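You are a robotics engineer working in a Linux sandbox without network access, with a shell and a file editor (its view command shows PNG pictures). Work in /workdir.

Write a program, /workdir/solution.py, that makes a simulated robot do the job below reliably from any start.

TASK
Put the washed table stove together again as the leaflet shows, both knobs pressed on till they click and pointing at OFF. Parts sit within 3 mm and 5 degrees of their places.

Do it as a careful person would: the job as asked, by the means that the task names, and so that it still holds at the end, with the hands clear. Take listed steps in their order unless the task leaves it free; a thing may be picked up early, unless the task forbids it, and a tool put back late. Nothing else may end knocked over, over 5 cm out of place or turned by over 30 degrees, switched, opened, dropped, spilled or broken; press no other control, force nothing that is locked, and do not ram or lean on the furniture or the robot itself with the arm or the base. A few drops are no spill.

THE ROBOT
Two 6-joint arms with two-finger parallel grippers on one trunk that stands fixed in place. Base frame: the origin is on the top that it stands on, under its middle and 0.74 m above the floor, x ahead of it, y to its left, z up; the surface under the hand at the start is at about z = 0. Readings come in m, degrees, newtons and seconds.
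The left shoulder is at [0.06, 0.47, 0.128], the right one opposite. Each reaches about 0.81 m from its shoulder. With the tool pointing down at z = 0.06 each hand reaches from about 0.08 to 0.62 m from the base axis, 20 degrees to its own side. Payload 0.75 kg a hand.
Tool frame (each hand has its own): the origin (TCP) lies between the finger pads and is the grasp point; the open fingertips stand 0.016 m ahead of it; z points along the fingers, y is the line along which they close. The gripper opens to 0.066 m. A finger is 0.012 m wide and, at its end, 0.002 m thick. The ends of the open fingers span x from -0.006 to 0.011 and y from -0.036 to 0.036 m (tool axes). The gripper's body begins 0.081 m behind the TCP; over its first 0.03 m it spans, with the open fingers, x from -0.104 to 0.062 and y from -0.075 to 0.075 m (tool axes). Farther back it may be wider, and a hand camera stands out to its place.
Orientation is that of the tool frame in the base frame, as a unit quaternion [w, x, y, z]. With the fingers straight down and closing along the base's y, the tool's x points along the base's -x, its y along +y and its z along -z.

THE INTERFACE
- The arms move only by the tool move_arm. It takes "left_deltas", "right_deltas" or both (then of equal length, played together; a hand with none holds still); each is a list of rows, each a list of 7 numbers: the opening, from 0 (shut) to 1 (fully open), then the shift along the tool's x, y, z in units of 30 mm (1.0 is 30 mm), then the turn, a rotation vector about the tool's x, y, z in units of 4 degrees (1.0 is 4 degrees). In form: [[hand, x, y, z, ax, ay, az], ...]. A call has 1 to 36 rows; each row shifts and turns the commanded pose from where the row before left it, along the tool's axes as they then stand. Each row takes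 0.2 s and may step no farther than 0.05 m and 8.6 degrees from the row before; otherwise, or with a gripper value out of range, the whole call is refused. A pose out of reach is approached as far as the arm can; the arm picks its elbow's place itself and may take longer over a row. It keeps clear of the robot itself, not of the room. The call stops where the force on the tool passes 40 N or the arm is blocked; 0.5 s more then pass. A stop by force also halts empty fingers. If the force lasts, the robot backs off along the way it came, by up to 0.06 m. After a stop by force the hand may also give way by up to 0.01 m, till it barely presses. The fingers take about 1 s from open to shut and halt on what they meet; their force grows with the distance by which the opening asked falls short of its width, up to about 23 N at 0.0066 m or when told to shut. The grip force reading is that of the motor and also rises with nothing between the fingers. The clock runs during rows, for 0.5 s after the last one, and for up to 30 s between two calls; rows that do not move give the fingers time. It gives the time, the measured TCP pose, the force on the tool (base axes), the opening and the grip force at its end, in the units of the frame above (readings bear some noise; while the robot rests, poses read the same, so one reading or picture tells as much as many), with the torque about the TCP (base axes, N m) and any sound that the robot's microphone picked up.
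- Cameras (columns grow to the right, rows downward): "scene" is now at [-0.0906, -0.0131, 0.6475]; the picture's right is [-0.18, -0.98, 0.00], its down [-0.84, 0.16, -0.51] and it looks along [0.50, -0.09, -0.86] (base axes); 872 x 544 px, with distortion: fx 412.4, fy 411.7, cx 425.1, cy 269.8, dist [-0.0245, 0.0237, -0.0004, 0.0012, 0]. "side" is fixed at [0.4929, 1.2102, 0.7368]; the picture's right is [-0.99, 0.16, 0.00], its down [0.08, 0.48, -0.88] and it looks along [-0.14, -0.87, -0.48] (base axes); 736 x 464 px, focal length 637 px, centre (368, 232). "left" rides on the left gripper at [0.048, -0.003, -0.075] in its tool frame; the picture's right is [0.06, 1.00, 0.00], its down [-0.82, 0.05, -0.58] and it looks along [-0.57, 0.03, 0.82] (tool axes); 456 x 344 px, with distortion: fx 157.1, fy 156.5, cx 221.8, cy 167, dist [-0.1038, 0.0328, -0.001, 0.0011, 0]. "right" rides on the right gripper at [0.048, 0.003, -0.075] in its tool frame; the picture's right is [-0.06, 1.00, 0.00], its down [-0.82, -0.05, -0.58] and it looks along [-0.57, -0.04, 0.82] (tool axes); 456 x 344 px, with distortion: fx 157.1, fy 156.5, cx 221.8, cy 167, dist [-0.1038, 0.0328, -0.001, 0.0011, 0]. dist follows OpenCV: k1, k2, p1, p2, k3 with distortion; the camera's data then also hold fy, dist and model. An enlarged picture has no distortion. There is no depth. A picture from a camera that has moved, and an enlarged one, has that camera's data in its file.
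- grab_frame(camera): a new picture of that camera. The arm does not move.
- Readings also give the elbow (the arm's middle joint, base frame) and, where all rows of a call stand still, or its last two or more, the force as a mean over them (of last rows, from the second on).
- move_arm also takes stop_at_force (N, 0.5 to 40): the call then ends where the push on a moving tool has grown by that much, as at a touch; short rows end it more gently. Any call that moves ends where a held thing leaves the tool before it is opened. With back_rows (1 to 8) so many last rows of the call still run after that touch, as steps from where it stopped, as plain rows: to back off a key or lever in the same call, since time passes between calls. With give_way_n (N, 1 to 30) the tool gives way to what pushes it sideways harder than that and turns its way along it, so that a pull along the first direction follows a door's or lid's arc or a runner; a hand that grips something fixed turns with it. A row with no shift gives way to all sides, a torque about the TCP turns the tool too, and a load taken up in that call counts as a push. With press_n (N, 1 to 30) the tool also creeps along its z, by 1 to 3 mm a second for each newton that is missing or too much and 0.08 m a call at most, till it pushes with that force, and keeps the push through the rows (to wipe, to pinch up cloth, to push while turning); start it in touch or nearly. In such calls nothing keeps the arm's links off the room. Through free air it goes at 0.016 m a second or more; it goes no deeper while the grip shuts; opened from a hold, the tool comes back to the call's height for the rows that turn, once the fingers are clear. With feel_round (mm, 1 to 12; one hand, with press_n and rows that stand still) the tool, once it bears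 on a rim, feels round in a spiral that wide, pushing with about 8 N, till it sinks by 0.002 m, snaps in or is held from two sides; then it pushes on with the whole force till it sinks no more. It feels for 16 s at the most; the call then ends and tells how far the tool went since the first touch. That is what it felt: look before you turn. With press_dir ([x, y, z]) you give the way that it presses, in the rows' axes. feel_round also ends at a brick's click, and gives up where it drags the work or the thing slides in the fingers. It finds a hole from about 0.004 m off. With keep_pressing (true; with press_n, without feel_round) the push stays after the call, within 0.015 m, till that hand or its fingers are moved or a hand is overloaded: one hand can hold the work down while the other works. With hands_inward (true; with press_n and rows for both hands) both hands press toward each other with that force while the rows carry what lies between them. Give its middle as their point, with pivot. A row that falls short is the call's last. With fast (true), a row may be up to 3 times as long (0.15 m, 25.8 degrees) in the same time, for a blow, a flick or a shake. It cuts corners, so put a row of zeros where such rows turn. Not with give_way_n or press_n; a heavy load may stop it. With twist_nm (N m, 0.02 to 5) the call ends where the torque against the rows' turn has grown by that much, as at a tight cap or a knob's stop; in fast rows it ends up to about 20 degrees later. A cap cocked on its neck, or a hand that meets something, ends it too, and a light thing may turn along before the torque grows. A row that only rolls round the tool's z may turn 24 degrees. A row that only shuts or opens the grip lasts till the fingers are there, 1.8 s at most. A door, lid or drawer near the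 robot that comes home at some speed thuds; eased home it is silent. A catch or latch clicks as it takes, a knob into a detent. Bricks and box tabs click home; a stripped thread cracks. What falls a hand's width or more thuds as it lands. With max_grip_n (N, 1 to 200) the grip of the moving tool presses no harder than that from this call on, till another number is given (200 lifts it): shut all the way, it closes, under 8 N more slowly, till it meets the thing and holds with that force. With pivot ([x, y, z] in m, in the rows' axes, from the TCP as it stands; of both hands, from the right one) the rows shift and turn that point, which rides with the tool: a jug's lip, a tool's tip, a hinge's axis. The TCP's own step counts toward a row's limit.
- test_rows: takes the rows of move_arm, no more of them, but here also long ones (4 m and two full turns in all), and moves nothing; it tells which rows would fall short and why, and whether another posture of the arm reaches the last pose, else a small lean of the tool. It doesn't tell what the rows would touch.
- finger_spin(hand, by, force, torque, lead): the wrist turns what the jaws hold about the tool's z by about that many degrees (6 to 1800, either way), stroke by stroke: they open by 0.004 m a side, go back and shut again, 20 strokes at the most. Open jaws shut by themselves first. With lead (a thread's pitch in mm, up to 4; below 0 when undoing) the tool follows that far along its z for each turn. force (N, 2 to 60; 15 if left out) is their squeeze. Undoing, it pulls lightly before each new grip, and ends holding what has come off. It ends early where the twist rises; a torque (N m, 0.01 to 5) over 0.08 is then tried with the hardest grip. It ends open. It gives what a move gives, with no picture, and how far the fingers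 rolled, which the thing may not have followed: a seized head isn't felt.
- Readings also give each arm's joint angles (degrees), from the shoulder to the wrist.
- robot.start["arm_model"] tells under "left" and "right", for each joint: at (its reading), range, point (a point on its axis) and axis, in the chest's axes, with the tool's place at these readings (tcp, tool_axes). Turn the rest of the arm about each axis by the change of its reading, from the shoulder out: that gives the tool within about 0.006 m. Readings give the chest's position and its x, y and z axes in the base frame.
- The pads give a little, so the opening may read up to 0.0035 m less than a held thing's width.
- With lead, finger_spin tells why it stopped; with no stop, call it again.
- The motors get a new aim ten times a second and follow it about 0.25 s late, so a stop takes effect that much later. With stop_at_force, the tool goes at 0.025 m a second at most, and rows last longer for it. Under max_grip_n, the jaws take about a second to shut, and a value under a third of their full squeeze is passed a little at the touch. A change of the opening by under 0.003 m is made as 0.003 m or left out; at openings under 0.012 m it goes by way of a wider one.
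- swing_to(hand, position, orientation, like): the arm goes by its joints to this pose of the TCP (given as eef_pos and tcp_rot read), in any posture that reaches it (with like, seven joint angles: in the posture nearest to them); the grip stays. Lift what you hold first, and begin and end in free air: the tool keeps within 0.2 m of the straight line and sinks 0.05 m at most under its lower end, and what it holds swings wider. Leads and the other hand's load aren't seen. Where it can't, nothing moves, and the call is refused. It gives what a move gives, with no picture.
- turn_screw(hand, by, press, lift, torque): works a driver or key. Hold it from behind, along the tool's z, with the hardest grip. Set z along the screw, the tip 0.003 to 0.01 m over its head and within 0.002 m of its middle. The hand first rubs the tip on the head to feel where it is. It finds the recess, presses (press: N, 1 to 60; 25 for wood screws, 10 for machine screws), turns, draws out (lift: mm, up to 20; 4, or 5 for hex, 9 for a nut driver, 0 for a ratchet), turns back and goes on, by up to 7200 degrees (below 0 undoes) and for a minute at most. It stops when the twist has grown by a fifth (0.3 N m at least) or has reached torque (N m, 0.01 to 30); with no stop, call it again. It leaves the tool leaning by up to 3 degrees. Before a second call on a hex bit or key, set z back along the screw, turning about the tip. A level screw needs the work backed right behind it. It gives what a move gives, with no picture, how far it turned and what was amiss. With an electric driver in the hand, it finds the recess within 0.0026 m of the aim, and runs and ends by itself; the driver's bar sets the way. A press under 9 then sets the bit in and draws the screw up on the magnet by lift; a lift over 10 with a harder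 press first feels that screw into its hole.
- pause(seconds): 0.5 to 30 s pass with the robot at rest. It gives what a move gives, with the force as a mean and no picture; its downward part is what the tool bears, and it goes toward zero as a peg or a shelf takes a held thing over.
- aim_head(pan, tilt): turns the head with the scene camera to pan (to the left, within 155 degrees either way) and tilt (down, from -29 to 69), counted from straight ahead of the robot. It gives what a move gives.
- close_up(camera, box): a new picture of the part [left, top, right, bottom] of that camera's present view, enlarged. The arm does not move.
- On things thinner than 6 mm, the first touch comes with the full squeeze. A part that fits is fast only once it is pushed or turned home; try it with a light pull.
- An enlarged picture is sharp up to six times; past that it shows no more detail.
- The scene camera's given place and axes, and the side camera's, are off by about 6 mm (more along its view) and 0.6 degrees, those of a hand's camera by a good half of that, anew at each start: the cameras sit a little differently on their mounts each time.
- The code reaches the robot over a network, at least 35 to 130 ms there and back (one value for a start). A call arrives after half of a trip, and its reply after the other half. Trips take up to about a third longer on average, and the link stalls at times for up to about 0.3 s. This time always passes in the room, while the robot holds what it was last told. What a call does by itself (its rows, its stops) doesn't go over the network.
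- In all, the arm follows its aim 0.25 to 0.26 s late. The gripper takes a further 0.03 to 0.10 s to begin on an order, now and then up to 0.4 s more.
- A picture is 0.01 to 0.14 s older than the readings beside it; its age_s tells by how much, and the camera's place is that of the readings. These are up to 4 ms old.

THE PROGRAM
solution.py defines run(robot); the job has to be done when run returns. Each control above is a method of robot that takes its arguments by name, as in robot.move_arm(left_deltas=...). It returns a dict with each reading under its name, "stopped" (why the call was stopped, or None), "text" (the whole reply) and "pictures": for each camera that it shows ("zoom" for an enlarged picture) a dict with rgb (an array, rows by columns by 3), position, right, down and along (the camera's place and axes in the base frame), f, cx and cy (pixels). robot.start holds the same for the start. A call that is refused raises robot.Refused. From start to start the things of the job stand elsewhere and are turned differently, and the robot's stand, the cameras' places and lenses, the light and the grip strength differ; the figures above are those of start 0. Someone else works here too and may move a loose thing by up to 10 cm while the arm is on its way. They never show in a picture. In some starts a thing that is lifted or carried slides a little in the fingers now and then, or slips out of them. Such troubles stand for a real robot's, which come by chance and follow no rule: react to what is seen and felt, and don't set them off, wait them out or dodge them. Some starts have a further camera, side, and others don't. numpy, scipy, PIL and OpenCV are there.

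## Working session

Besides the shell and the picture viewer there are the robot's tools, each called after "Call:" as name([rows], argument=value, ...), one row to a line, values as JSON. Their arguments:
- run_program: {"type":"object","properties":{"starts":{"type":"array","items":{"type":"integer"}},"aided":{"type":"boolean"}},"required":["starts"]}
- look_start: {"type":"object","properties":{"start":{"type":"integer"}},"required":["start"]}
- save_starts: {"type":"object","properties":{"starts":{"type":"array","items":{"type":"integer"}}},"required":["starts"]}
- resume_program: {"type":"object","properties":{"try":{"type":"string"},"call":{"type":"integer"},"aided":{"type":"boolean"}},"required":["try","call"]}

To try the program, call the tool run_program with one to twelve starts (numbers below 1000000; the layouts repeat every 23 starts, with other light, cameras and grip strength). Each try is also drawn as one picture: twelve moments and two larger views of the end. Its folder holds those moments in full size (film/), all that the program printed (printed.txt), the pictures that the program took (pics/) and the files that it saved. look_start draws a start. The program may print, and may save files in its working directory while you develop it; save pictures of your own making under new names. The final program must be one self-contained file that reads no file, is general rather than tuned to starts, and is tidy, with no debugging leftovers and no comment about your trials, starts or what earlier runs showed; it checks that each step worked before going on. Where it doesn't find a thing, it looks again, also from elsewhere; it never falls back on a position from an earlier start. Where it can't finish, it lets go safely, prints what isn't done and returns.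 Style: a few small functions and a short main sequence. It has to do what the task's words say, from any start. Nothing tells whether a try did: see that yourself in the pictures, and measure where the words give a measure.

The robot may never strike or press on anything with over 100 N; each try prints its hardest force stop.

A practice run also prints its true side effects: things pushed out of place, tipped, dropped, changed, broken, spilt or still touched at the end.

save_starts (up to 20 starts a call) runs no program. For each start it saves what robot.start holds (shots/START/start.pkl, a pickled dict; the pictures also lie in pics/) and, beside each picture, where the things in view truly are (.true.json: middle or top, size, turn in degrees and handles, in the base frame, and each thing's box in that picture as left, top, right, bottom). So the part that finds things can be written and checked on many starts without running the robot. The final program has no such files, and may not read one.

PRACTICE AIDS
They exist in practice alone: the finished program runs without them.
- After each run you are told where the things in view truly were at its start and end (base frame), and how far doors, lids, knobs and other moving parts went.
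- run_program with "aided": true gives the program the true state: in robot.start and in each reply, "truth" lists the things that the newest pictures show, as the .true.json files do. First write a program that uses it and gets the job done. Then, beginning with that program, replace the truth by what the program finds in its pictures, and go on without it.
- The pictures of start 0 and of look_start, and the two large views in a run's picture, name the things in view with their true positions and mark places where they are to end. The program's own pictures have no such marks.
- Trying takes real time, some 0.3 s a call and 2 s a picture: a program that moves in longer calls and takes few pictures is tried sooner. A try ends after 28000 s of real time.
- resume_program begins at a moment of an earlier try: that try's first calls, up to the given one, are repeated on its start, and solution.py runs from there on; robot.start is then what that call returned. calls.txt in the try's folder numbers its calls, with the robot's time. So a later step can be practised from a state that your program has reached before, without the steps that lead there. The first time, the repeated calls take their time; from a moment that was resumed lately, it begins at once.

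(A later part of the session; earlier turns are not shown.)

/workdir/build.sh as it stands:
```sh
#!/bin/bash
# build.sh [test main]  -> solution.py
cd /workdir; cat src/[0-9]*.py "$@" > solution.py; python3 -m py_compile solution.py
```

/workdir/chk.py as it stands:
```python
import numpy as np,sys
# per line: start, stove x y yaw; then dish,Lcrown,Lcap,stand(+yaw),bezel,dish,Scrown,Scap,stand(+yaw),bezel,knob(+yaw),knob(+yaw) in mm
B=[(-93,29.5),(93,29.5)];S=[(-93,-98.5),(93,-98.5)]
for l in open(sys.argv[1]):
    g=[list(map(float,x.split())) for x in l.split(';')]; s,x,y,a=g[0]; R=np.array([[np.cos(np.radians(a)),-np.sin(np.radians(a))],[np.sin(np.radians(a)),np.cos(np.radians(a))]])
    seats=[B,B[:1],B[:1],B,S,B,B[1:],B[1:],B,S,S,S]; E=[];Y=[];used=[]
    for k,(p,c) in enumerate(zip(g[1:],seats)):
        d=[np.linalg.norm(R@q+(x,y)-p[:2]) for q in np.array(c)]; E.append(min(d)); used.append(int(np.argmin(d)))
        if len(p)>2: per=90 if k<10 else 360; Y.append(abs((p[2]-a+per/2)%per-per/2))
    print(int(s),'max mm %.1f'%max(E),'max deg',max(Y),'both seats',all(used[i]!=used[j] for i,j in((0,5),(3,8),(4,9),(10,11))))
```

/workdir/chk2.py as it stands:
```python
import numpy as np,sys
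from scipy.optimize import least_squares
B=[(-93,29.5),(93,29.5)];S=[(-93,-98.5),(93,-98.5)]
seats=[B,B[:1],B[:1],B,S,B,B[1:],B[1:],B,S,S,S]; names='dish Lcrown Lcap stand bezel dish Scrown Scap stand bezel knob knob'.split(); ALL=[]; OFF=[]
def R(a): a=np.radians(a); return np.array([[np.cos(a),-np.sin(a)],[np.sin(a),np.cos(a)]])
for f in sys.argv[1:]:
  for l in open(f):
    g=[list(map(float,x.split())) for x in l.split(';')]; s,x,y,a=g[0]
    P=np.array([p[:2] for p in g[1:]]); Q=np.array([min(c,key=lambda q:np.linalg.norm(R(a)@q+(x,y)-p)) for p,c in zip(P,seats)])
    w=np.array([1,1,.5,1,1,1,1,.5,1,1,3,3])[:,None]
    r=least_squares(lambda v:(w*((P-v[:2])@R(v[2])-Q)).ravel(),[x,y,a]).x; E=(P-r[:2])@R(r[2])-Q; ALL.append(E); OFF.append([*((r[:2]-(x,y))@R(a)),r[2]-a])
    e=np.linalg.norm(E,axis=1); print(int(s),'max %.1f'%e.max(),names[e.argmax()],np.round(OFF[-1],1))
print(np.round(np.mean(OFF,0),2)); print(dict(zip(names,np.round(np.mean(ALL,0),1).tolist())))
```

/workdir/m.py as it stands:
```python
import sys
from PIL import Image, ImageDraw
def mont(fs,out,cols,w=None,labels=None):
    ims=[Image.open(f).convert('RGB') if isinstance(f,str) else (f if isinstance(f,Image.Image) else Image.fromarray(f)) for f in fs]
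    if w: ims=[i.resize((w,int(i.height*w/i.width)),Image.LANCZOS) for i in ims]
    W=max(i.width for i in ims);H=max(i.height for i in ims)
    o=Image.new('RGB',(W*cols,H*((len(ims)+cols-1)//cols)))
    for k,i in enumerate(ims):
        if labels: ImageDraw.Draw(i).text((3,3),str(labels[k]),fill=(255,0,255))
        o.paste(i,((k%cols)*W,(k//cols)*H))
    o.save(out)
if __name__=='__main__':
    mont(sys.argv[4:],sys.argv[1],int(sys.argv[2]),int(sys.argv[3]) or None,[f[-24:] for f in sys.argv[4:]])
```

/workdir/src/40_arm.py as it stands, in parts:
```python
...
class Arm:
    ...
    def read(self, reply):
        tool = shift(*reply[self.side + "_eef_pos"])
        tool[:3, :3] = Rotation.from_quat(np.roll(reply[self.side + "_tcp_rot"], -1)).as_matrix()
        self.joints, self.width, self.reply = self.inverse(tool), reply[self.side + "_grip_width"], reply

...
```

Call:
run_program(starts=[149,150,151,152,153,154,155,156,157,158,159,160])

```text
start 149: the program ran to its end; ended at 1236 s after 700 calls; force stops 0; side effects: none; picture: runs/028_start149/film.png
truly, at the start (base frame, m): table stove middle [0.297, -0.117, 0.04], turned 175.0 degrees; drip dish middle [0.075, 0.122, 0.007], turned -83.0 degrees; large burner crown middle [0.306, 0.356, 0.011], turned 153.0 degrees; large flame cap middle [0.401, 0.334, 0.005], turned 144.0 degrees; pan stand middle [0.436, 0.193, 0.025], turned 176.0 degrees; knob bezel middle [0.251, 0.175, 0.004], turned 76.0 degrees; drip dish middle [0.215, -0.458, 0.007], turned -15.0 degrees; small burner crown middle [0.352, -0.577, 0.011], turned -59.0 degrees; small flame cap middle [0.527, -0.321, 0.005], turned 61.0 degrees; pan stand middle [0.387, -0.398, 0.025], turned -108.0 degrees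; knob bezel middle [0.241, -0.57, 0.004], turned 178.0 degrees; stove knob middle [0.617, 0.217, 0.014], turned -31.0 degrees; stove knob middle [0.544, -0.462, 0.014], turned 151.0 degrees; lamp lens middle [0.469, 0.505, 0.038], turned -90.0 degrees; thumb nut middle [0.299, 0.465, 0.009], turned -90.0 degrees; thumb nut middle [0.239, 0.465, 0.009], turned -90.0 degrees
truly, at the end (base frame, m): table stove middle [0.297, -0.117, 0.04], turned 175.0 degrees; drip dish middle [0.201, -0.138, 0.067], turned 1.0 degrees; large burner crown middle [0.388, -0.155, 0.081], turned 57.0 degrees; large flame cap middle [0.388, -0.154, 0.092], turned 48.0 degrees; pan stand middle [0.201, -0.138, 0.085], turned 85.0 degrees; knob bezel middle [0.213, -0.011, 0.064], turned 71.0 degrees; drip dish middle [0.387, -0.154, 0.067], turned 73.0 degrees; small burner crown middle [0.202, -0.137, 0.081], turned -5.0 degrees; small flame cap middle [0.202, -0.137, 0.092], turned -173.0 degrees; pan stand middle [0.388, -0.154, 0.085], turned -5.0 degrees; knob bezel middle [0.399, -0.027, 0.064], turned 112.0 degrees; stove knob middle [0.213, -0.01, 0.083], turned 175.0 degrees; stove knob middle [0.399, -0.027, 0.083], turned 175.0 degrees; thumb nut middle [0.299, 0.465, 0.009], turned -90.0 degrees; thumb nut middle [0.239, 0.465, 0.009], turned -90.0 degrees; lamp lens middle [0.469, 0.505, 0.038], turned -90.0 degrees
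Looking again: the small flame cap is not where it was.
The stove is put together.

start 150: the program ran to its end; ended at 1357 s after 821 calls; force stops 0; side effects: none; picture: runs/028_start150/film.png
truly, at the start (base frame, m): table stove middle [0.297, -0.045, 0.04], turned 175.0 degrees; drip dish middle [0.253, 0.238, 0.007], turned -104.0 degrees; large burner crown middle [0.204, 0.421, 0.011], turned 136.0 degrees; large flame cap middle [0.548, 0.379, 0.005], turned 62.0 degrees; pan stand middle [0.446, 0.221, 0.025], turned 98.0 degrees; knob bezel middle [0.491, 0.463, 0.004], turned -180.0 degrees; drip dish middle [0.225, -0.347, 0.007], turned -87.0 degrees; small burner crown middle [0.299, -0.47, 0.011], turned 3.0 degrees; small flame cap middle [0.108, -0.319, 0.005], turned 30.0 degrees; pan stand middle [0.435, -0.379, 0.025], turned -79.0 degrees; knob bezel middle [0.611, -0.29, 0.004], turned -28.0 degrees; stove knob middle [0.327, 0.378, 0.014], turned -89.0 degrees; stove knob middle [0.419, -0.501, 0.014], turned 127.0 degrees; lamp lens middle [0.469, 0.555, 0.038], turned -90.0 degrees; thumb nut middle [0.299, 0.515, 0.009], turned -90.0 degrees; thumb nut middle [0.239, 0.515, 0.009], turned -90.0 degrees
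truly, at the end (base frame, m): table stove middle [0.297, -0.045, 0.04], turned 175.0 degrees; drip dish middle [0.386, -0.082, 0.067], turned -23.0 degrees; large burner crown middle [0.388, -0.083, 0.081], turned -46.0 degrees; large flame cap middle [0.389, -0.083, 0.092], turned 15.0 degrees; pan stand middle [0.202, -0.066, 0.085], turned -5.0 degrees; knob bezel middle [0.399, 0.044, 0.064], turned 175.0 degrees; drip dish middle [0.202, -0.065, 0.067], turned -30.0 degrees; small burner crown middle [0.202, -0.065, 0.081], turned 72.0 degrees; small flame cap middle [0.202, -0.065, 0.092], turned 10.0 degrees; pan stand middle [0.387, -0.082, 0.085], turned -5.0 degrees; knob bezel middle [0.214, 0.063, 0.064], turned 26.0 degrees; stove knob middle [0.399, 0.045, 0.083], turned 174.0 degrees; stove knob middle [0.214, 0.062, 0.083], turned 175.0 degrees; thumb nut middle [0.299, 0.515, 0.009], turned -90.0 degrees; thumb nut middle [0.239, 0.515, 0.009], turned -90.0 degrees; lamp lens middle [0.469, 0.555, 0.038], turned -90.0 degrees
Looking again: the large burner crown is not where it was.
Looking again: the stove is not where it was.
Looking again: the stove is not where it was.
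Looking again: the stove is not where it was.
The stove is put together.

start 151: the program ran to its end; ended at 925 s after 555 calls; force stops 0; side effects: none; picture: runs/028_start151/film.png
truly, at the start (base frame, m): table stove middle [0.34, -0.045, 0.04], turned -88.0 degrees; drip dish middle [0.263, 0.233, 0.007], turned 92.0 degrees; large burner crown middle [0.306, 0.415, 0.011], turned 148.0 degrees; large flame cap middle [0.491, 0.431, 0.005], turned 31.0 degrees; pan stand middle [0.419, 0.239, 0.025], turned -90.0 degrees; knob bezel middle [0.082, 0.301, 0.004], turned 15.0 degrees; drip dish middle [0.176, -0.326, 0.007], turned 82.0 degrees; small burner crown middle [0.325, -0.374, 0.011], turned 178.0 degrees; small flame cap middle [0.214, -0.516, 0.005], turned 171.0 degrees; pan stand middle [0.44, -0.342, 0.025], turned -96.0 degrees; knob bezel middle [0.424, -0.593, 0.004], turned -145.0 degrees; stove knob middle [0.579, 0.313, 0.014], turned 173.0 degrees; stove knob middle [0.576, -0.324, 0.014], turned -20.0 degrees; leaflet middle [0.61, 0.007, 0.133], turned -91.0 degrees
truly, at the end (base frame, m): table stove middle [0.34, -0.045, 0.04], turned -88.0 degrees; drip dish middle [0.365, 0.049, 0.067], turned 141.0 degrees; large burner crown middle [0.366, 0.049, 0.081], turned 106.0 degrees; large flame cap middle [0.367, 0.049, 0.092], turned -27.0 degrees; pan stand middle [0.366, 0.05, 0.085], turned -178.0 degrees; knob bezel middle [0.239, 0.045, 0.064], turned 47.0 degrees; drip dish middle [0.372, -0.136, 0.067], turned 100.0 degrees; small burner crown middle [0.372, -0.137, 0.081], turned -135.0 degrees; small flame cap middle [0.372, -0.136, 0.092], turned -113.0 degrees; pan stand middle [0.373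, -0.136, 0.085], turned -88.0 degrees; knob bezel middle [0.245, -0.14, 0.064], turned -130.0 degrees; stove knob middle [0.238, 0.045, 0.083], turned -88.0 degrees; stove knob middle [0.244, -0.141, 0.083], turned -87.0 degrees; thumb nut middle [0.299, 0.515, 0.009], turned -90.0 degrees; thumb nut middle [0.239, 0.515, 0.009], turned -90.0 degrees; lamp lens middle [0.469, 0.555, 0.038], turned -90.0 degrees
Looking again: the pan stand is not where it was.
The stove is put together.

start 152: the program ran to its end; ended at 908 s after 540 calls; force stops 0; side effects: none; picture: runs/028_start152/film.png
truly, at the start (base frame, m): table stove middle [0.286, -0.171, 0.04], turned 171.0 degrees; drip dish middle [0.248, 0.126, 0.007], turned -125.0 degrees; large burner crown middle [0.353, 0.265, 0.011], turned -96.0 degrees; large flame cap middle [0.484, 0.284, 0.005], turned -99.0 degrees; pan stand middle [0.458, 0.144, 0.025], turned -91.0 degrees; knob bezel middle [0.224, 0.281, 0.004], turned -160.0 degrees; drip dish middle [0.18, -0.614, 0.007], turned -53.0 degrees; small burner crown middle [0.245, -0.446, 0.011], turned -148.0 degrees; small flame cap middle [0.574, -0.487, 0.005], turned -150.0 degrees; pan stand middle [0.375, -0.537, 0.025], turned 102.0 degrees; knob bezel middle [0.413, -0.662, 0.004], turned 86.0 degrees; stove knob middle [0.659, 0.099, 0.014], turned -129.0 degrees; stove knob middle [0.5, -0.71, 0.014], turned -53.0 degrees; lamp lens middle [0.469, 0.405, 0.038], turned -90.0 degrees; carbon cartridge middle [0.484, 0.545, 0.02], turned -90.0 degrees; fan guard middle [0.304, 0.51, 0.011], turned -90.0 degrees
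truly, at the end (base frame, m): table stove middle [0.286, -0.171, 0.04], turned 171.0 degrees; drip dish middle [0.189, -0.184, 0.067], turned -10.0 degrees; large burner crown middle [0.374, -0.215, 0.081], turned -179.0 degrees; large flame cap middle [0.375, -0.215, 0.092], turned 164.0 degrees; pan stand middle [0.19, -0.185, 0.085], turned 171.0 degrees; knob bezel middle [0.21, -0.058, 0.064], turned -170.0 degrees; drip dish middle [0.373, -0.215, 0.067], turned 25.0 degrees; small burner crown middle [0.19, -0.184, 0.081], turned -97.0 degrees; small flame cap middle [0.19, -0.184, 0.092], turned -39.0 degrees; pan stand middle [0.374, -0.214, 0.085], turned 171.0 degrees; knob bezel middle [0.394, -0.089, 0.064], turned 153.0 degrees; stove knob middle [0.394, -0.089, 0.083], turned 172.0 degrees; stove knob middle [0.21, -0.059, 0.083], turned 170.0 degrees; thumb nut middle [0.299, 0.365, 0.009], turned -90.0 degrees; lamp lens middle [0.469, 0.405, 0.038], turned -90.0 degrees; thumb nut middle [0.239, 0.365, 0.009], turned -90.0 degrees
The stove is put together.

start 153: the program ran to its end; ended at 832 s after 484 calls; force stops 0; side effects: none; picture: runs/028_start153/film.png
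truly, at the start (base frame, m): table stove middle [0.302, -0.054, 0.04], turned -90.0 degrees; drip dish middle [0.033, 0.175, 0.007], turned 43.0 degrees; large burner crown middle [0.235, 0.404, 0.011], turned 85.0 degrees; large flame cap middle [0.459, 0.443, 0.005], turned 72.0 degrees; pan stand middle [0.4, 0.232, 0.025], turned -87.0 degrees; knob bezel middle [0.245, 0.192, 0.004], turned -106.0 degrees; drip dish middle [0.179, -0.339, 0.007], turned -120.0 degrees; small burner crown middle [0.254, -0.528, 0.011], turned -162.0 degrees; small flame cap middle [0.379, -0.557, 0.005], turned 142.0 degrees; pan stand middle [0.376, -0.356, 0.025], turned -93.0 degrees; knob bezel middle [0.495, -0.515, 0.004], turned 13.0 degrees; stove knob middle [0.478, 0.349, 0.014], turned -49.0 degrees; stove knob middle [0.624, -0.309, 0.014], turned -48.0 degrees; leaflet middle [0.607, -0.037, 0.133], turned -91.0 degrees
truly, at the end (base frame, m): table stove middle [0.302, -0.054, 0.04], turned -90.0 degrees; drip dish middle [0.331, 0.039, 0.067], turned 135.0 degrees; large burner crown middle [0.331, 0.039, 0.081], turned 115.0 degrees; large flame cap middle [0.331, 0.039, 0.092], turned 11.0 degrees; pan stand middle [0.332, 0.038, 0.085], turned 180.0 degrees; knob bezel middle [0.203, 0.039, 0.064], turned -76.0 degrees; drip dish middle [0.331, -0.146, 0.067], turned -27.0 degrees; small burner crown middle [0.331, -0.146, 0.081], turned -117.0 degrees; small flame cap middle [0.33, -0.147, 0.092], turned 158.0 degrees; pan stand middle [0.331, -0.146, 0.085], turned 0.0 degrees; knob bezel middle [0.203, -0.146, 0.064], turned 104.0 degrees; stove knob middle [0.203, 0.04, 0.083], turned -90.0 degrees; stove knob middle [0.203, -0.146, 0.083], turned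 -89.0 degrees; lamp lens middle [0.419, 0.555, 0.038], turned -90.0 degrees; thumb nut middle [0.249, 0.515, 0.009], turned -90.0 degrees; thumb nut middle [0.189, 0.515, 0.009], turned -90.0 degrees
The stove is put together.

start 154: the program ran to its end; ended at 836 s after 494 calls; force stops 0; side effects: none; picture: runs/028_start154/film.png
truly, at the start (base frame, m): table stove middle [0.362, -0.1, 0.04], turned -90.0 degrees; drip dish middle [0.27, 0.192, 0.007], turned -176.0 degrees; large burner crown middle [0.09, 0.306, 0.011], turned 37.0 degrees; large flame cap middle [0.347, 0.337, 0.005], turned 130.0 degrees; pan stand middle [0.43, 0.197, 0.025], turned -88.0 degrees; knob bezel middle [0.629, 0.338, 0.004], turned -167.0 degrees; drip dish middle [0.252, -0.372, 0.007], turned -85.0 degrees; small burner crown middle [0.144, -0.338, 0.011], turned 89.0 degrees; small flame cap middle [0.18, -0.592, 0.005], turned 135.0 degrees; pan stand middle [0.432, -0.408, 0.025], turned -76.0 degrees; knob bezel middle [0.612, -0.41, 0.004], turned 61.0 degrees; stove knob middle [0.476, 0.334, 0.014], turned -76.0 degrees; stove knob middle [0.62, -0.532, 0.014], turned -75.0 degrees; lamp lens middle [0.469, 0.505, 0.038], turned -90.0 degrees; thumb nut middle [0.299, 0.465, 0.009], turned -90.0 degrees; thumb nut middle [0.239, 0.465, 0.009], turned -90.0 degrees
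truly, at the end (base frame, m): table stove middle [0.362, -0.1, 0.04], turned -90.0 degrees; drip dish middle [0.391, -0.006, 0.067], turned 114.0 degrees; large burner crown middle [0.391, -0.007, 0.081], turned -158.0 degrees; large flame cap middle [0.391, -0.007, 0.092], turned 100.0 degrees; pan stand middle [0.391, -0.008, 0.085], turned 180.0 degrees; knob bezel middle [0.263, -0.007, 0.064], turned 148.0 degrees; drip dish middle [0.391, -0.192, 0.067], turned -66.0 degrees; small burner crown middle [0.391, -0.192, 0.081], turned 74.0 degrees; small flame cap middle [0.391, -0.192, 0.092], turned -165.0 degrees; pan stand middle [0.391, -0.193, 0.085], turned -90.0 degrees; knob bezel middle [0.264, -0.193, 0.064], turned 122.0 degrees; stove knob middle [0.263, -0.007, 0.083], turned -90.0 degrees; stove knob middle [0.263, -0.193, 0.083], turned -89.0 degrees; thumb nut middle [0.299, 0.465, 0.009], turned -90.0 degrees; thumb nut middle [0.239, 0.465, 0.009], turned -90.0 degrees; lamp lens middle [0.469, 0.505, 0.038], turned -90.0 degrees
The stove is put together.

start 155: the program ran to its end; ended at 809 s after 507 calls; force stops 0; side effects: none; picture: runs/028_start155/film.png
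truly, at the start (base frame, m): table stove middle [0.301, -0.047, 0.04], turned -90.0 degrees; drip dish middle [0.237, 0.252, 0.007], turned -89.0 degrees; large burner crown middle [0.393, 0.402, 0.011], turned 11.0 degrees; large flame cap middle [0.192, 0.384, 0.005], turned 117.0 degrees; pan stand middle [0.386, 0.266, 0.025], turned -93.0 degrees; knob bezel middle [0.102, 0.205, 0.004], turned 153.0 degrees; drip dish middle [0.227, -0.326, 0.007], turned -92.0 degrees; small burner crown middle [0.121, -0.315, 0.011], turned -76.0 degrees; small flame cap middle [0.517, -0.488, 0.005], turned -171.0 degrees; pan stand middle [0.391, -0.373, 0.025], turned -89.0 degrees; knob bezel middle [0.323, -0.52, 0.004], turned 151.0 degrees; stove knob middle [0.498, 0.397, 0.014], turned -164.0 degrees; stove knob middle [0.532, -0.332, 0.014], turned -152.0 degrees; leaflet middle [0.587, -0.049, 0.133], turned -88.0 degrees
truly, at the end (base frame, m): table stove middle [0.301, -0.047, 0.04], turned -90.0 degrees; drip dish middle [0.33, 0.046, 0.067], turned -56.0 degrees; large burner crown middle [0.329, 0.045, 0.081], turned -4.0 degrees; large flame cap middle [0.329, 0.045, 0.092], turned 177.0 degrees; pan stand middle [0.33, 0.045, 0.085], turned -180.0 degrees; knob bezel middle [0.201, 0.045, 0.064], turned 136.0 degrees; drip dish middle [0.331, -0.14, 0.067], turned -64.0 degrees; small burner crown middle [0.33, -0.14, 0.081], turned -121.0 degrees; small flame cap middle [0.331, -0.139, 0.092], turned -126.0 degrees; pan stand middle [0.331, -0.14, 0.085], turned 0.0 degrees; knob bezel middle [0.203, -0.14, 0.064], turned -179.0 degrees; stove knob middle [0.201, 0.045, 0.083], turned -90.0 degrees; stove knob middle [0.202, -0.141, 0.083],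 turned -90.0 degrees; lamp lens middle [0.419, 0.555, 0.038], turned -90.0 degrees; thumb nut middle [0.249, 0.515, 0.009], turned -90.0 degrees; thumb nut middle [0.189, 0.515, 0.009], turned -90.0 degrees
The stove is put together.

start 156: the program ran to its end; ended at 808 s after 493 calls; force stops 0; side effects: none; picture: runs/028_start156/film.png
truly, at the start (base frame, m): table stove middle [0.384, -0.091, 0.04], turned -88.0 degrees; drip dish middle [0.166, 0.221, 0.007], turned -85.0 degrees; large burner crown middle [0.348, 0.403, 0.011], turned -86.0 degrees; large flame cap middle [0.31, 0.196, 0.005], turned 174.0 degrees; pan stand middle [0.461, 0.189, 0.025], turned 0.0 degrees; knob bezel middle [0.584, 0.357, 0.004], turned -128.0 degrees; drip dish middle [0.118, -0.269, 0.007], turned 133.0 degrees; small burner crown middle [0.386, -0.538, 0.011], turned -61.0 degrees; small flame cap middle [0.633, -0.55, 0.005], turned -124.0 degrees; pan stand middle [0.437, -0.413, 0.025], turned -89.0 degrees; knob bezel middle [0.289, -0.463, 0.004], turned 168.0 degrees; stove knob middle [0.475, 0.321, 0.014], turned 47.0 degrees; stove knob middle [0.632, -0.468, 0.014], turned -133.0 degrees; thumb nut middle [0.299, 0.465, 0.009], turned -90.0 degrees; thumb nut middle [0.239, 0.465, 0.009], turned -90.0 degrees; lamp lens middle [0.469, 0.505, 0.038], turned -90.0 degrees
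truly, at the end (base frame, m): table stove middle [0.384, -0.091, 0.04], turned -88.0 degrees; drip dish middle [0.41, 0.003, 0.067], turned 36.0 degrees; large burner crown middle [0.41, 0.003, 0.081], turned -130.0 degrees; large flame cap middle [0.41, 0.003, 0.092], turned 162.0 degrees; pan stand middle [0.41, 0.003, 0.085], turned -88.0 degrees; knob bezel middle [0.283, -0.002, 0.064], turned -171.0 degrees; drip dish middle [0.417, -0.182, 0.067], turned -115.0 degrees; small burner crown middle [0.417, -0.183, 0.081], turned 1.0 degrees; small flame cap middle [0.417, -0.183, 0.092], turned -77.0 degrees; pan stand middle [0.416, -0.182, 0.085], turned -88.0 degrees; knob bezel middle [0.289, -0.186, 0.064], turned -147.0 degrees; stove knob middle [0.283, -0.001, 0.083], turned -88.0 degrees; stove knob middle [0.288, -0.187, 0.083], turned -89.0 degrees; thumb nut middle [0.299, 0.465, 0.009], turned -90.0 degrees; thumb nut middle [0.239, 0.465, 0.009], turned -90.0 degrees; lamp lens middle [0.469, 0.505, 0.038], turned -90.0 degrees
The stove is put together.

start 157: the program ran to its end; ended at 848 s after 489 calls; force stops 0; side effects: none; picture: runs/028_start157/film.png
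truly, at the start (base frame, m): table stove middle [0.28, 0.047, 0.04], turned 7.0 degrees; drip dish middle [0.257, 0.307, 0.007], turned -66.0 degrees; large burner crown middle [0.313, 0.449, 0.011], turned -50.0 degrees; large flame cap middle [0.448, 0.514, 0.005], turned -107.0 degrees; pan stand middle [0.434, 0.3, 0.025], turned -90.0 degrees; knob bezel middle [0.583, 0.374, 0.004], turned -159.0 degrees; drip dish middle [0.297, -0.226, 0.007], turned 139.0 degrees; small burner crown middle [0.361, -0.366, 0.011], turned -167.0 degrees; small flame cap middle [0.125, -0.343, 0.005], turned 147.0 degrees; pan stand middle [0.522, -0.317, 0.025], turned -4.0 degrees; knob bezel middle [0.209, -0.385, 0.004], turned 57.0 degrees; stove knob middle [0.404, 0.412, 0.014], turned 46.0 degrees; stove knob middle [0.537, -0.449, 0.014], turned -178.0 degrees; leaflet middle [0.645, 0.082, 0.133], turned -94.0 degrees
truly, at the end (base frame, m): table stove middle [0.28, 0.047, 0.04], turned 7.0 degrees; drip dish middle [0.183, 0.064, 0.067], turned -108.0 degrees; large burner crown middle [0.183, 0.064, 0.081], turned -118.0 degrees; large flame cap middle [0.183, 0.064, 0.092], turned -100.0 degrees; pan stand middle [0.369, 0.088, 0.085], turned -173.0 degrees; knob bezel middle [0.385, -0.039, 0.064], turned 164.0 degrees; drip dish middle [0.369, 0.089, 0.067], turned 43.0 degrees; small burner crown middle [0.369, 0.088, 0.081], turned 110.0 degrees; small flame cap middle [0.369, 0.089, 0.092], turned -11.0 degrees; pan stand middle [0.183, 0.064, 0.085], turned 98.0 degrees; knob bezel middle [0.2, -0.063, 0.064], turned 124.0 degrees; stove knob middle [0.2, -0.063, 0.083], turned 7.0 degrees; stove knob middle [0.385, -0.039, 0.083], turned 7.0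 degrees; thumb nut middle [0.299, 0.565, 0.009], turned -90.0 degrees; thumb nut middle [0.239, 0.565, 0.009], turned -90.0 degrees; lamp lens middle [0.469, 0.605, 0.038], turned -90.0 degrees
The stove is put together.

start 158: the program ran to its end; ended at 852 s after 510 calls; force stops 0; side effects: none; picture: runs/028_start158/film.png
truly, at the start (base frame, m): table stove middle [0.293, -0.003, 0.04], turned -89.0 degrees; drip dish middle [0.275, 0.267, 0.007], turned -84.0 degrees; large burner crown middle [0.522, 0.321, 0.011], turned -27.0 degrees; large flame cap middle [0.299, 0.405, 0.005], turned -97.0 degrees; pan stand middle [0.59, 0.486, 0.025], turned 174.0 degrees; knob bezel middle [0.29, 0.503, 0.004], turned -74.0 degrees; drip dish middle [0.237, -0.31, 0.007], turned -94.0 degrees; small burner crown middle [0.371, -0.307, 0.011], turned 7.0 degrees; small flame cap middle [0.122, -0.335, 0.005], turned 123.0 degrees; pan stand middle [0.523, -0.327, 0.025], turned -106.0 degrees; knob bezel middle [0.342, -0.4, 0.004], turned -92.0 degrees; stove knob middle [0.648, 0.29, 0.014], turned 75.0 degrees; stove knob middle [0.429, -0.499, 0.014], turned -20.0 degrees; leaflet middle [0.563, 0.003, 0.133], turned -90.0 degrees
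truly, at the end (base frame, m): table stove middle [0.293, -0.003, 0.04], turned -89.0 degrees; drip dish middle [0.323, -0.096, 0.067], turned -10.0 degrees; large burner crown middle [0.32, 0.091, 0.081], turned -71.0 degrees; large flame cap middle [0.321, 0.09, 0.092], turned -141.0 degrees; pan stand middle [0.321, 0.091, 0.085], turned 91.0 degrees; knob bezel middle [0.192, 0.089, 0.064], turned -73.0 degrees; drip dish middle [0.321, 0.091, 0.067], turned -168.0 degrees; small burner crown middle [0.322, -0.096, 0.081], turned 36.0 degrees; small flame cap middle [0.323, -0.095, 0.092], turned 64.0 degrees; pan stand middle [0.323, -0.095, 0.085], turned 1.0 degrees; knob bezel middle [0.195, -0.097, 0.064], turned -59.0 degrees; stove knob middle [0.192, 0.089, 0.083], turned -88.0 degrees; stove knob middle [0.195, -0.097, 0.083], turned -89.0 degrees; thumb nut middle [0.299, 0.565, 0.009], turned -90.0 degrees; thumb nut middle [0.239, 0.565, 0.009], turned -90.0 degrees; lamp lens middle [0.469, 0.605, 0.038], turned -90.0 degrees
The stove is put together.

start 159: the program ran to its end; ended at 858 s after 495 calls; force stops 0; side effects: none; picture: runs/028_start159/film.png
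truly, at the start (base frame, m): table stove middle [0.344, -0.092, 0.04], turned -91.0 degrees; drip dish middle [0.115, 0.138, 0.007], turned 98.0 degrees; large burner crown middle [0.186, 0.322, 0.011], turned -157.0 degrees; large flame cap middle [0.284, 0.343, 0.005], turned 174.0 degrees; pan stand middle [0.534, 0.308, 0.025], turned 88.0 degrees; knob bezel middle [0.402, 0.293, 0.004], turned -126.0 degrees; drip dish middle [0.648, -0.366, 0.007], turned 82.0 degrees; small burner crown middle [0.227, -0.461, 0.011], turned 141.0 degrees; small flame cap middle [0.287, -0.623, 0.005], turned 146.0 degrees; pan stand middle [0.42, -0.381, 0.025], turned -90.0 degrees; knob bezel middle [0.445, -0.555, 0.004], turned 168.0 degrees; stove knob middle [0.599, 0.442, 0.014], turned -58.0 degrees; stove knob middle [0.377, -0.55, 0.014], turned -155.0 degrees; lamp lens middle [0.469, 0.505, 0.038], turned -90.0 degrees; thumb nut middle [0.299, 0.465, 0.009], turned -90.0 degrees; thumb nut middle [0.239, 0.465, 0.009], turned -90.0 degrees
truly, at the end (base frame, m): table stove middle [0.344, -0.092, 0.04], turned -91.0 degrees; drip dish middle [0.375, 0.0, 0.067], turned -176.0 degrees; large burner crown middle [0.373, 0.001, 0.081], turned 64.0 degrees; large flame cap middle [0.374, 0.0, 0.092], turned -141.0 degrees; pan stand middle [0.375, 0.0, 0.085], turned -1.0 degrees; knob bezel middle [0.247, 0.002, 0.064], turned 166.0 degrees; drip dish middle [0.372, -0.185, 0.067], turned -140.0 degrees; small burner crown middle [0.371, -0.186, 0.081], turned -175.0 degrees; small flame cap middle [0.371, -0.187, 0.092], turned 130.0 degrees; pan stand middle [0.372, -0.186, 0.085], turned -91.0 degrees; knob bezel middle [0.244, -0.184, 0.064], turned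 -127.0 degrees; stove knob middle [0.246, 0.002, 0.083], turned -90.0 degrees; stove knob middle [0.243, -0.184, 0.083], turned -91.0 degrees; thumb nut middle [0.299, 0.465, 0.009], turned -90.0 degrees; thumb nut middle [0.239, 0.465, 0.009], turned -90.0 degrees; lamp lens middle [0.469, 0.505, 0.038], turned -90.0 degrees
The stove is put together.

start 160: the program ran to its end; ended at 1163 s after 689 calls; force stops 0; side effects: none; picture: runs/028_start160/film.png
truly, at the start (base frame, m): table stove middle [0.33, 0.011, 0.04], turned 0.0 degrees; drip dish middle [0.306, 0.253, 0.007], turned 61.0 degrees; large burner crown middle [0.082, 0.209, 0.011], turned 96.0 degrees; large flame cap middle [0.326, 0.481, 0.005], turned 119.0 degrees; pan stand middle [0.524, 0.334, 0.025], turned -9.0 degrees; knob bezel middle [0.325, 0.381, 0.004], turned 33.0 degrees; drip dish middle [0.136, -0.327, 0.007], turned -69.0 degrees; small burner crown middle [0.143, -0.179, 0.011], turned -14.0 degrees; small flame cap middle [0.511, -0.46, 0.005], turned -91.0 degrees; pan stand middle [0.38, -0.317, 0.025], turned -54.0 degrees; knob bezel middle [0.536, -0.393, 0.004], turned 86.0 degrees; stove knob middle [0.621, 0.475, 0.014], turned -88.0 degrees; stove knob middle [0.705, -0.375, 0.014], turned 129.0 degrees; leaflet middle [0.652, -0.01, 0.133], turned -85.0 degrees
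truly, at the end (base frame, m): table stove middle [0.33, 0.011, 0.04], turned 0.0 degrees; drip dish middle [0.424, 0.038, 0.067], turned 151.0 degrees; large burner crown middle [0.237, 0.04, 0.081], turned 126.0 degrees; large flame cap middle [0.237, 0.04, 0.092], turned 88.0 degrees; pan stand middle [0.424, 0.039, 0.085], turned -91.0 degrees; knob bezel middle [0.237, -0.088, 0.064], turned 2.0 degrees; drip dish middle [0.237, 0.04, 0.067], turned 79.0 degrees; small burner crown middle [0.424, 0.04, 0.081], turned -105.0 degrees; small flame cap middle [0.424, 0.039, 0.092], turned -31.0 degrees; pan stand middle [0.237, 0.04, 0.085], turned 0.0 degrees; knob bezel middle [0.423, -0.089, 0.064], turned 119.0 degrees; stove knob middle [0.236, -0.088, 0.083], turned -1.0 degrees; stove knob middle [0.422, -0.089, 0.083], turned 0.0 degrees; thumb nut middle [0.299, 0.565, 0.009], turned -90.0 degrees; thumb nut middle [0.239, 0.565, 0.009], turned -90.0 degrees; lamp lens middle [0.469, 0.605, 0.038], turned -90.0 degrees
Looking again: the pan stand is not where it was.
Looking again: the stove knob does not go onto its seat.
The stove is put together.
```

```bash
cd /workdir && cat > v/r28.txt <<'E'
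149 297 -117 175;201 -138;388 -155;388 -154;201 -138 85;213 -11;387 -154;202 -137;202 -137;388 -154 -5;399 -27;213 -10 175;399 -27 175
150 297 -45 175;386 -82;388 -83;389 -83;202 -66 -5;399 44;202 -65;202 -65;202 -65;387 -82 -5;214 63;399 45 174;214 62 175
151 340 -45 -88;365 49;366 49;367 49;366 50 -178;239 45;372 -136;372 -137;372 -136;373 -136 -88;245 -140;238 45 -88;244 -141 -87
152 286 -171 171;189 -184;374 -215;375 -215;190 -185 171;210 -58;373 -215;190 -184;190 -184;374 -214 171;394 -89;394 -89 172;210 -59 170
153 302 -54 -90;331 39;331 39;331 39;332 38 180;203 39;331 -146;331 -146;330 -147;331 -146 0;203 -146;203 40 -90;203 -146 -89
154 362 -100 -90;391 -6;391 -7;391 -7;391 -8 180;263 -7;391 -192;391 -192;391 -192;391 -193 -90;264 -193;263 -7 -90;263 -193 -89
155 301 -47 -90;330 46;329 45;329 45;330 45 -180;201 45;331 -140;330 -140;331 -139;331 -140 0;203 -140;201 45 -90;202 -141 -90
156 384 -91 -88;410 3;410 3;410 3;410 3 -88;283 -2;417 -182;417 -183;417 -183;416 -182 -88;289 -186;283 -1 -88;288 -187 -89
157 280 47 7;183 64;183 64;183 64;369 88 -173;385 -39;369 89;369 88;369 89;183 64 98;200 -63;200 -63 7;385 -39 7
158 293 -3 -89;323 -96;320 91;321 90;321 91 91;192 89;321 91;322 -96;323 -95;323 -95 1;195 -97;192 89 -88;195 -97 -89
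159 344 -92 -91;375 0;373 1;374 0;375 0 -1;247 2;372 -185;371 -186;371 -187;372 -186 -91;244 -184;246 2 -90;243 -184 -91
160 330 11 0;424 38;237 40;237 40;424 39 -91;237 -88;237 40;424 40;424 39;237 40 0;423 -89;236 -88 -1;422 -89 0
E
python3 chk.py v/r28.txt; python3 chk2.py v/r28.txt; ./build.sh rec.py trace.py
```

```text
149 max mm 1.3 max deg 0.0 both seats True
150 max mm 2.1 max deg 1.0 both seats True
151 max mm 1.4 max deg 1.0 both seats True
152 max mm 1.8 max deg 1.0 both seats True
153 max mm 1.5 max deg 1.0 both seats True
154 max mm 1.1 max deg 1.0 both seats True
155 max mm 1.8 max deg 0.0 both seats True
156 max mm 1.4 max deg 1.0 both seats True
157 max mm 1.4 max deg 1.0 both seats True
158 max mm 2.2 max deg 1.0 both seats True
159 max mm 2.2 max deg 1.0 both seats True
160 max mm 2.7 max deg 1.0 both seats True
149 max 1.1 Lcrown [-0.1 -0.4 -0.2]
150 max 1.8 Lcap [-0.3 -0.5 -0.3]
151 max 1.2 bezel [-0.4 -0.4 -0.1]
152 max 1.8 Lcap [-0.2 -0.1 -0.3]
153 max 1.8 stand [-0.7 -0.5 -0.1]
154 max 1.2 stand [-0.2 -0.5  0.1]
155 max 1.5 Scap [ 0.4 -0.8  0.3]
156 max 1.2 dish [-0.1 -0.  -0.2]
157 max 1.3 dish [-0.2 -0.2  0.4]
158 max 1.2 Scrown [-0.4 -1.  -0.2]
159 max 1.4 Lcrown [ 0.5 -0.8  0.1]
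160 max 1.4 Scrown [-0.1 -1.  -0.4]
[-0.15 -0.51 -0.07]
{'dish': [-0.2, 0.2], 'Lcrown': [-0.2, -0.1], 'Lcap': [-0.2, 0.0], 'stand': [-0.3, 0.0], 'bezel': [-0.2, 0.3], 'Scrown': [0.1, -0.2], 'Scap': [0.1, -0.1], 'knob': [0.0, -0.0]}
```

Call:
run_program(starts=[150,160], aided=true)

```text
start 150: the program ran to its end; ended at 976 s after 585 calls; force stops 0; side effects: none; picture: runs/029_start150/film.png
truly, at the start (base frame, m): table stove middle [0.297, -0.045, 0.04], turned 175.0 degrees; drip dish middle [0.253, 0.238, 0.007], turned -104.0 degrees; large burner crown middle [0.204, 0.421, 0.011], turned 136.0 degrees; large flame cap middle [0.548, 0.379, 0.005], turned 62.0 degrees; pan stand middle [0.446, 0.221, 0.025], turned 98.0 degrees; knob bezel middle [0.491, 0.463, 0.004], turned -180.0 degrees; drip dish middle [0.225, -0.347, 0.007], turned -87.0 degrees; small burner crown middle [0.299, -0.47, 0.011], turned 3.0 degrees; small flame cap middle [0.108, -0.319, 0.005], turned 30.0 degrees; pan stand middle [0.435, -0.379, 0.025], turned -79.0 degrees; knob bezel middle [0.611, -0.29, 0.004], turned -28.0 degrees; stove knob middle [0.327, 0.378, 0.014], turned -89.0 degrees; stove knob middle [0.419, -0.501, 0.014], turned 127.0 degrees; lamp lens middle [0.469, 0.555, 0.038], turned -90.0 degrees; thumb nut middle [0.299, 0.515, 0.009], turned -90.0 degrees; thumb nut middle [0.239, 0.515, 0.009], turned -90.0 degrees
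truly, at the end (base frame, m): table stove middle [0.297, -0.045, 0.04], turned 175.0 degrees; drip dish middle [0.387, -0.083, 0.067], turned -23.0 degrees; large burner crown middle [0.386, -0.083, 0.081], turned -81.0 degrees; large flame cap middle [0.385, -0.083, 0.092], turned 9.0 degrees; pan stand middle [0.202, -0.066, 0.085], turned -5.0 degrees; knob bezel middle [0.399, 0.044, 0.064], turned -170.0 degrees; drip dish middle [0.201, -0.066, 0.067], turned -30.0 degrees; small burner crown middle [0.202, -0.065, 0.081], turned 79.0 degrees; small flame cap middle [0.201, -0.065, 0.092], turned 10.0 degrees; pan stand middle [0.388, -0.083, 0.085], turned -5.0 degrees; knob bezel middle [0.214, 0.061, 0.064], turned 26.0 degrees; stove knob middle [0.399, 0.045, 0.083], turned 175.0 degrees; stove knob middle [0.214, 0.062, 0.083], turned 175.0 degrees; thumb nut middle [0.299, 0.515, 0.009], turned -90.0 degrees; thumb nut middle [0.239, 0.515, 0.009], turned -90.0 degrees; lamp lens middle [0.469, 0.555, 0.038], turned -90.0 degrees

start 160: the program ran to its end; ended at 988 s after 586 calls; force stops 0; side effects: none; picture: runs/029_start160/film.png
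truly, at the start (base frame, m): table stove middle [0.33, 0.011, 0.04], turned 0.0 degrees; drip dish middle [0.306, 0.253, 0.007], turned 61.0 degrees; large burner crown middle [0.082, 0.209, 0.011], turned 96.0 degrees; large flame cap middle [0.326, 0.481, 0.005], turned 119.0 degrees; pan stand middle [0.524, 0.334, 0.025], turned -9.0 degrees; knob bezel middle [0.325, 0.381, 0.004], turned 33.0 degrees; drip dish middle [0.136, -0.327, 0.007], turned -69.0 degrees; small burner crown middle [0.143, -0.179, 0.011], turned -14.0 degrees; small flame cap middle [0.511, -0.46, 0.005], turned -91.0 degrees; pan stand middle [0.38, -0.317, 0.025], turned -54.0 degrees; knob bezel middle [0.536, -0.393, 0.004], turned 86.0 degrees; stove knob middle [0.621, 0.475, 0.014], turned -88.0 degrees; stove knob middle [0.705, -0.375, 0.014], turned 129.0 degrees; leaflet middle [0.652, -0.01, 0.133], turned -85.0 degrees
truly, at the end (base frame, m): table stove middle [0.33, 0.011, 0.04], turned 0.0 degrees; drip dish middle [0.423, 0.04, 0.067], turned 152.0 degrees; large burner crown middle [0.237, 0.039, 0.081], turned 126.0 degrees; large flame cap middle [0.237, 0.04, 0.092], turned 89.0 degrees; pan stand middle [0.423, 0.039, 0.085], turned -90.0 degrees; knob bezel middle [0.236, -0.089, 0.064], turned 3.0 degrees; drip dish middle [0.237, 0.041, 0.067], turned 79.0 degrees; small burner crown middle [0.423, 0.04, 0.081], turned -105.0 degrees; small flame cap middle [0.423, 0.04, 0.092], turned -31.0 degrees; pan stand middle [0.237, 0.041, 0.085], turned 0.0 degrees; knob bezel middle [0.422, -0.089, 0.064], turned 119.0 degrees; stove knob middle [0.236, -0.088, 0.083], turned -1.0 degrees; stove knob middle [0.422, -0.089, 0.083], turned 0.0 degrees; thumb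 nut middle [0.299, 0.565, 0.009], turned -90.0 degrees; thumb nut middle [0.239, 0.565, 0.009], turned -90.0 degrees; lamp lens middle [0.469, 0.605, 0.038], turned -90.0 degrees
```

```bash
cd /workdir && cp final_v2.py solution.py; for s in 150 160; do echo $s; grep -n swing_to runs/028_start$s/calls.txt | tr '\n' ';'; echo; done; ls runs/028_start150/pics | head -8; grep -v '^$' runs/029_start150/printed.txt | grep -E 'fit stove|====' | cut -c1-130 | tail -42
```

```text
150
2:2 2.0 s swing_to;6:6 7.3 s swing_to;198:198 316.2 s swing_to;202:202 322.6 s swing_to;532:532 882.0 s swing_to;544:544 908.0 s swing_to;612:612 1015.2 s swing_to;624:624 1040.3 s swing_to;726:726 1203.0 s swing_to;730:730 1208.8 s swing_to;
160
2:2 2.0 s swing_to;6:6 9.0 s swing_to;342:342 553.1 s swing_to;346:346 560.1 s swing_to;554:554 939.9 s swing_to;558:558 945.5 s swing_to;
000_left.json
000_left.png
000_right.json
000_right.png
000_scene.json
000_scene.png
000_side.json
000_side.png
[190] ==== large burner crown left cost 3.8 grasp 6 seat 0 from [ 204.0  421.0    0.0] cpu 0.5
[206]   fit stove 0.93 212 [ 0.5  0.1  1.3 -0.2 -0.3 -0.1] at [299 -31   1] 174.7
[206]   fit stove 0.93 212 [ 0.5  0.2  1.3 -0.2 -0.3 -0.1] at [299 -31   1] 174.7
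[206]   fit stove 0.93 212 [ 0.5  0.2  1.3 -0.2 -0.3 -0.1] at [299 -31   1] 174.7
[219] ==== small burner crown right cost 0.8 grasp 0 seat 0 from [ 300.0 -469.0    0.0] cpu 0.7
[244]   fit stove 0.93 697 [ 0.3  0.2  0.1  0.0  0.0  0.0] at [299 -31   0] 174.8
[318] ==== small burner crown right cost 0.9 grasp 5 seat 0 from [ 304.0 -505.0    0.0] cpu 0.7
[334]   fit stove 0.87 269 [-0.6  0.1  0.3 -0.0 -0.2 -0.1] at [300 -31   0] 174.7
[334]   fit stove 0.87 268 [-0.6  0.1  0.3 -0.0 -0.2 -0.1] at [300 -31   0] 174.7
[334]   fit stove 0.87 268 [-0.6  0.1  0.3 -0.0 -0.2 -0.1] at [300 -31   0] 174.7
[347] ==== large flame cap left cost 3.0 grasp 2 seat 0 from [ 548.0  380.0    0.0] cpu 0.5
[363]   fit stove 0.76 129 [ 0.2  1.0  0.5 -0.1  0.0  0.0] at [299 -32   0] 174.8
[363]   fit stove 0.76 130 [ 0.2  1.1  0.4 -0.1  0.1  0.1] at [299 -32   0] 174.9
[363]   fit stove 0.76 130 [ 0.2  1.2  0.4 -0.1  0.1  0.1] at [299 -32   0] 174.9
[375] ==== small flame cap right cost 2.6 grasp 6 seat 0 from [ 109.0 -318.0    1.0] cpu 0.6
[391]   fit stove 0.94 164 [-0.9 -0.6  1.0 -0.1  0.1 -0.1] at [300 -30   1] 174.7
[391]   fit stove 0.94 164 [-1.0 -0.6  1.1 -0.1  0.1 -0.1] at [301 -30   1] 174.7
[391]   fit stove 0.94 164 [-1.0 -0.6  1.1 -0.1  0.1 -0.1] at [301 -30   1] 174.7
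[403] ==== pan stand right cost 0.7 grasp 3 seat 0 from [ 436.0 -378.0   -0.0] cpu 0.3
[419]   fit stove 0.74 31 [ 0.1  0.2  0.7  0.2 -0.0 -0.1] at [299 -31   1] 174.7
[419]   fit stove 0.74 32 [ 0.1  0.2  0.7  0.2 -0.0 -0.1] at [299 -31   1] 174.7
[419]   fit stove 0.74 31 [ 0.1  0.2  0.7  0.2 -0.0 -0.1] at [299 -31   1] 174.7
[431] ==== pan stand left cost 0.8 grasp 3 seat 1 from [447.0 222.0  -0.0] cpu 0.1
[447]   fit stove 0.74 101 [-0.4  0.5  1.1  0.3  0.1  0.0] at [300 -31   1] 174.8
[447]   fit stove 0.71 97 [-0.4  0.6  1.0  0.4  0.1  0.0] at [300 -31   1] 174.8
[447]   fit stove 0.72 98 [-0.4  0.7  1.0  0.4  0.1  0.0] at [300 -31   1] 174.8
[459] ==== knob bezel left cost 2.2 grasp 0 seat 0 from [491.0 464.0  -0.0] cpu 3.1
[475]   fit stove 0.59 274 [-1.1  1.3  1.1 -0.2  0.3  0.1] at [300 -32   1] 174.9
[475]   fit stove 0.59 273 [-1.4  2.0  1.0  0.0  0.3  0.1] at [301 -33   1] 174.9
[475]   fit stove 0.59 276 [-1.5  2.3  0.9  0.2  0.3  0.2] at [301 -33   1] 174.9
[488] ==== knob bezel right cost 4.3 grasp 5 seat 1 from [ 612.0 -289.0   -0.0] cpu 0.9
[504]   fit stove 0.62 283 [-1.1  0.6  2.0  0.2  0.1 -0.1] at [301 -31   2] 174.7
[504]   fit stove 0.62 281 [-1.1  0.7  2.0  0.3  0.1 -0.1] at [301 -32   2] 174.7
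[504]   fit stove 0.61 279 [-1.2  0.7  2.0  0.3  0.1 -0.1] at [301 -32   2] 174.7
[517] ==== stove knob left cost 0.9 grasp 1 seat 0 from [327.0 379.0  -1.0] cpu 7.5
[533]   fit stove 0.51 233 [ 0.4  1.0  1.1 -0.7 -0.3 -0.1] at [299 -32   1] 174.7
[533]   fit stove 0.50 223 [ 0.6  1.3  1.0 -0.6 -0.3 -0.1] at [299 -32   1] 174.7
[533]   fit stove 0.38 165 [ 3.4  3.5 -0.4 -0.6 -0.3 -0.7] at [296 -34   0] 174.1
[551] ==== stove knob right cost 1.5 grasp 8 seat 1 from [ 420.0 -500.0   -0.0] cpu 0.2
[567]   fit stove 0.55 257 [-1.0 -0.7  0.2 -0.2 -0.2  0.1] at [301 -30   0] 174.9
[567]   fit stove 0.54 254 [-1.0 -0.7  0.1 -0.2 -0.2  0.1] at [301 -30   0] 174.9
[567]   fit stove 0.54 253 [-1.1 -0.8  0.1 -0.3 -0.2  0.1] at [301 -30   0] 174.9
```

```bash
cd /workdir && cat > a88.py <<'E'
exec(open('/workdir/lib.py').read())
def pics(run):
    calls=[l.split() for l in open(run+'/calls.txt') if 'close_up' in l]
    fs=[f for f in sorted(glob.glob(run+'/pics/*.png'),key=lambda f:int(os.path.basename(f).split('_')[0])) if not os.path.basename(f).startswith('000')]
    assert len(fs)==len(calls),(len(fs),len(calls))
    return {int(c[0]):f for c,f in zip(calls,fs)}
ims=[];L=[]
P=pics('runs/028_start150')
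for n in (532,612,726):
    k=max(c for c in P if c<n); ims.append(cv2.imread(P[k])[...,::-1]); L.append(f'150:{k}')
P=pics('runs/028_start160')
ks=[c for c in P if c<554][-12:]; print(ks)
for k in (ks[-1],ks[-2],ks[-3],ks[-6],ks[-9],ks[-12]): ims.append(cv2.imread(P[k])[...,::-1]); L.append(f'160:{k}')
mont(ims,'v/a.png',3,520,L)
E
python3 a88.py; sed -n '490,556p' runs/028_start160/calls.txt | awk '{printf "%s:%s ", $1, substr($4,1,2)}'
```

```text
[492, 497, 499, 505, 508, 510, 512, 531, 533, 535, 537, 539]
490:mo 491:mo 492:cl 493:mo 494:mo 495:mo 496:mo 497:cl 498:mo 499:cl 500:mo 501:mo 502:mo 503:mo 504:mo 505:cl 506:mo 507:mo 508:cl 509:mo 510:cl 511:mo 512:cl 513:mo 514:mo 515:mo 516:mo 517:mo 518:mo 519:mo 520:mo 521:mo 522:mo 523:mo 524:mo 525:mo 526:mo 527:mo 528:mo 529:mo 530:mo 531:cl 532:mo 533:cl 534:mo 535:cl 536:mo 537:cl 538:mo 539:cl 540:mo 541:mo 542:mo 543:mo 544:mo 545:mo 546:mo 547:mo 548:mo 549:mo 550:mo 551:mo 552:mo 553:mo 554:sw 555:mo 556:mo 
```

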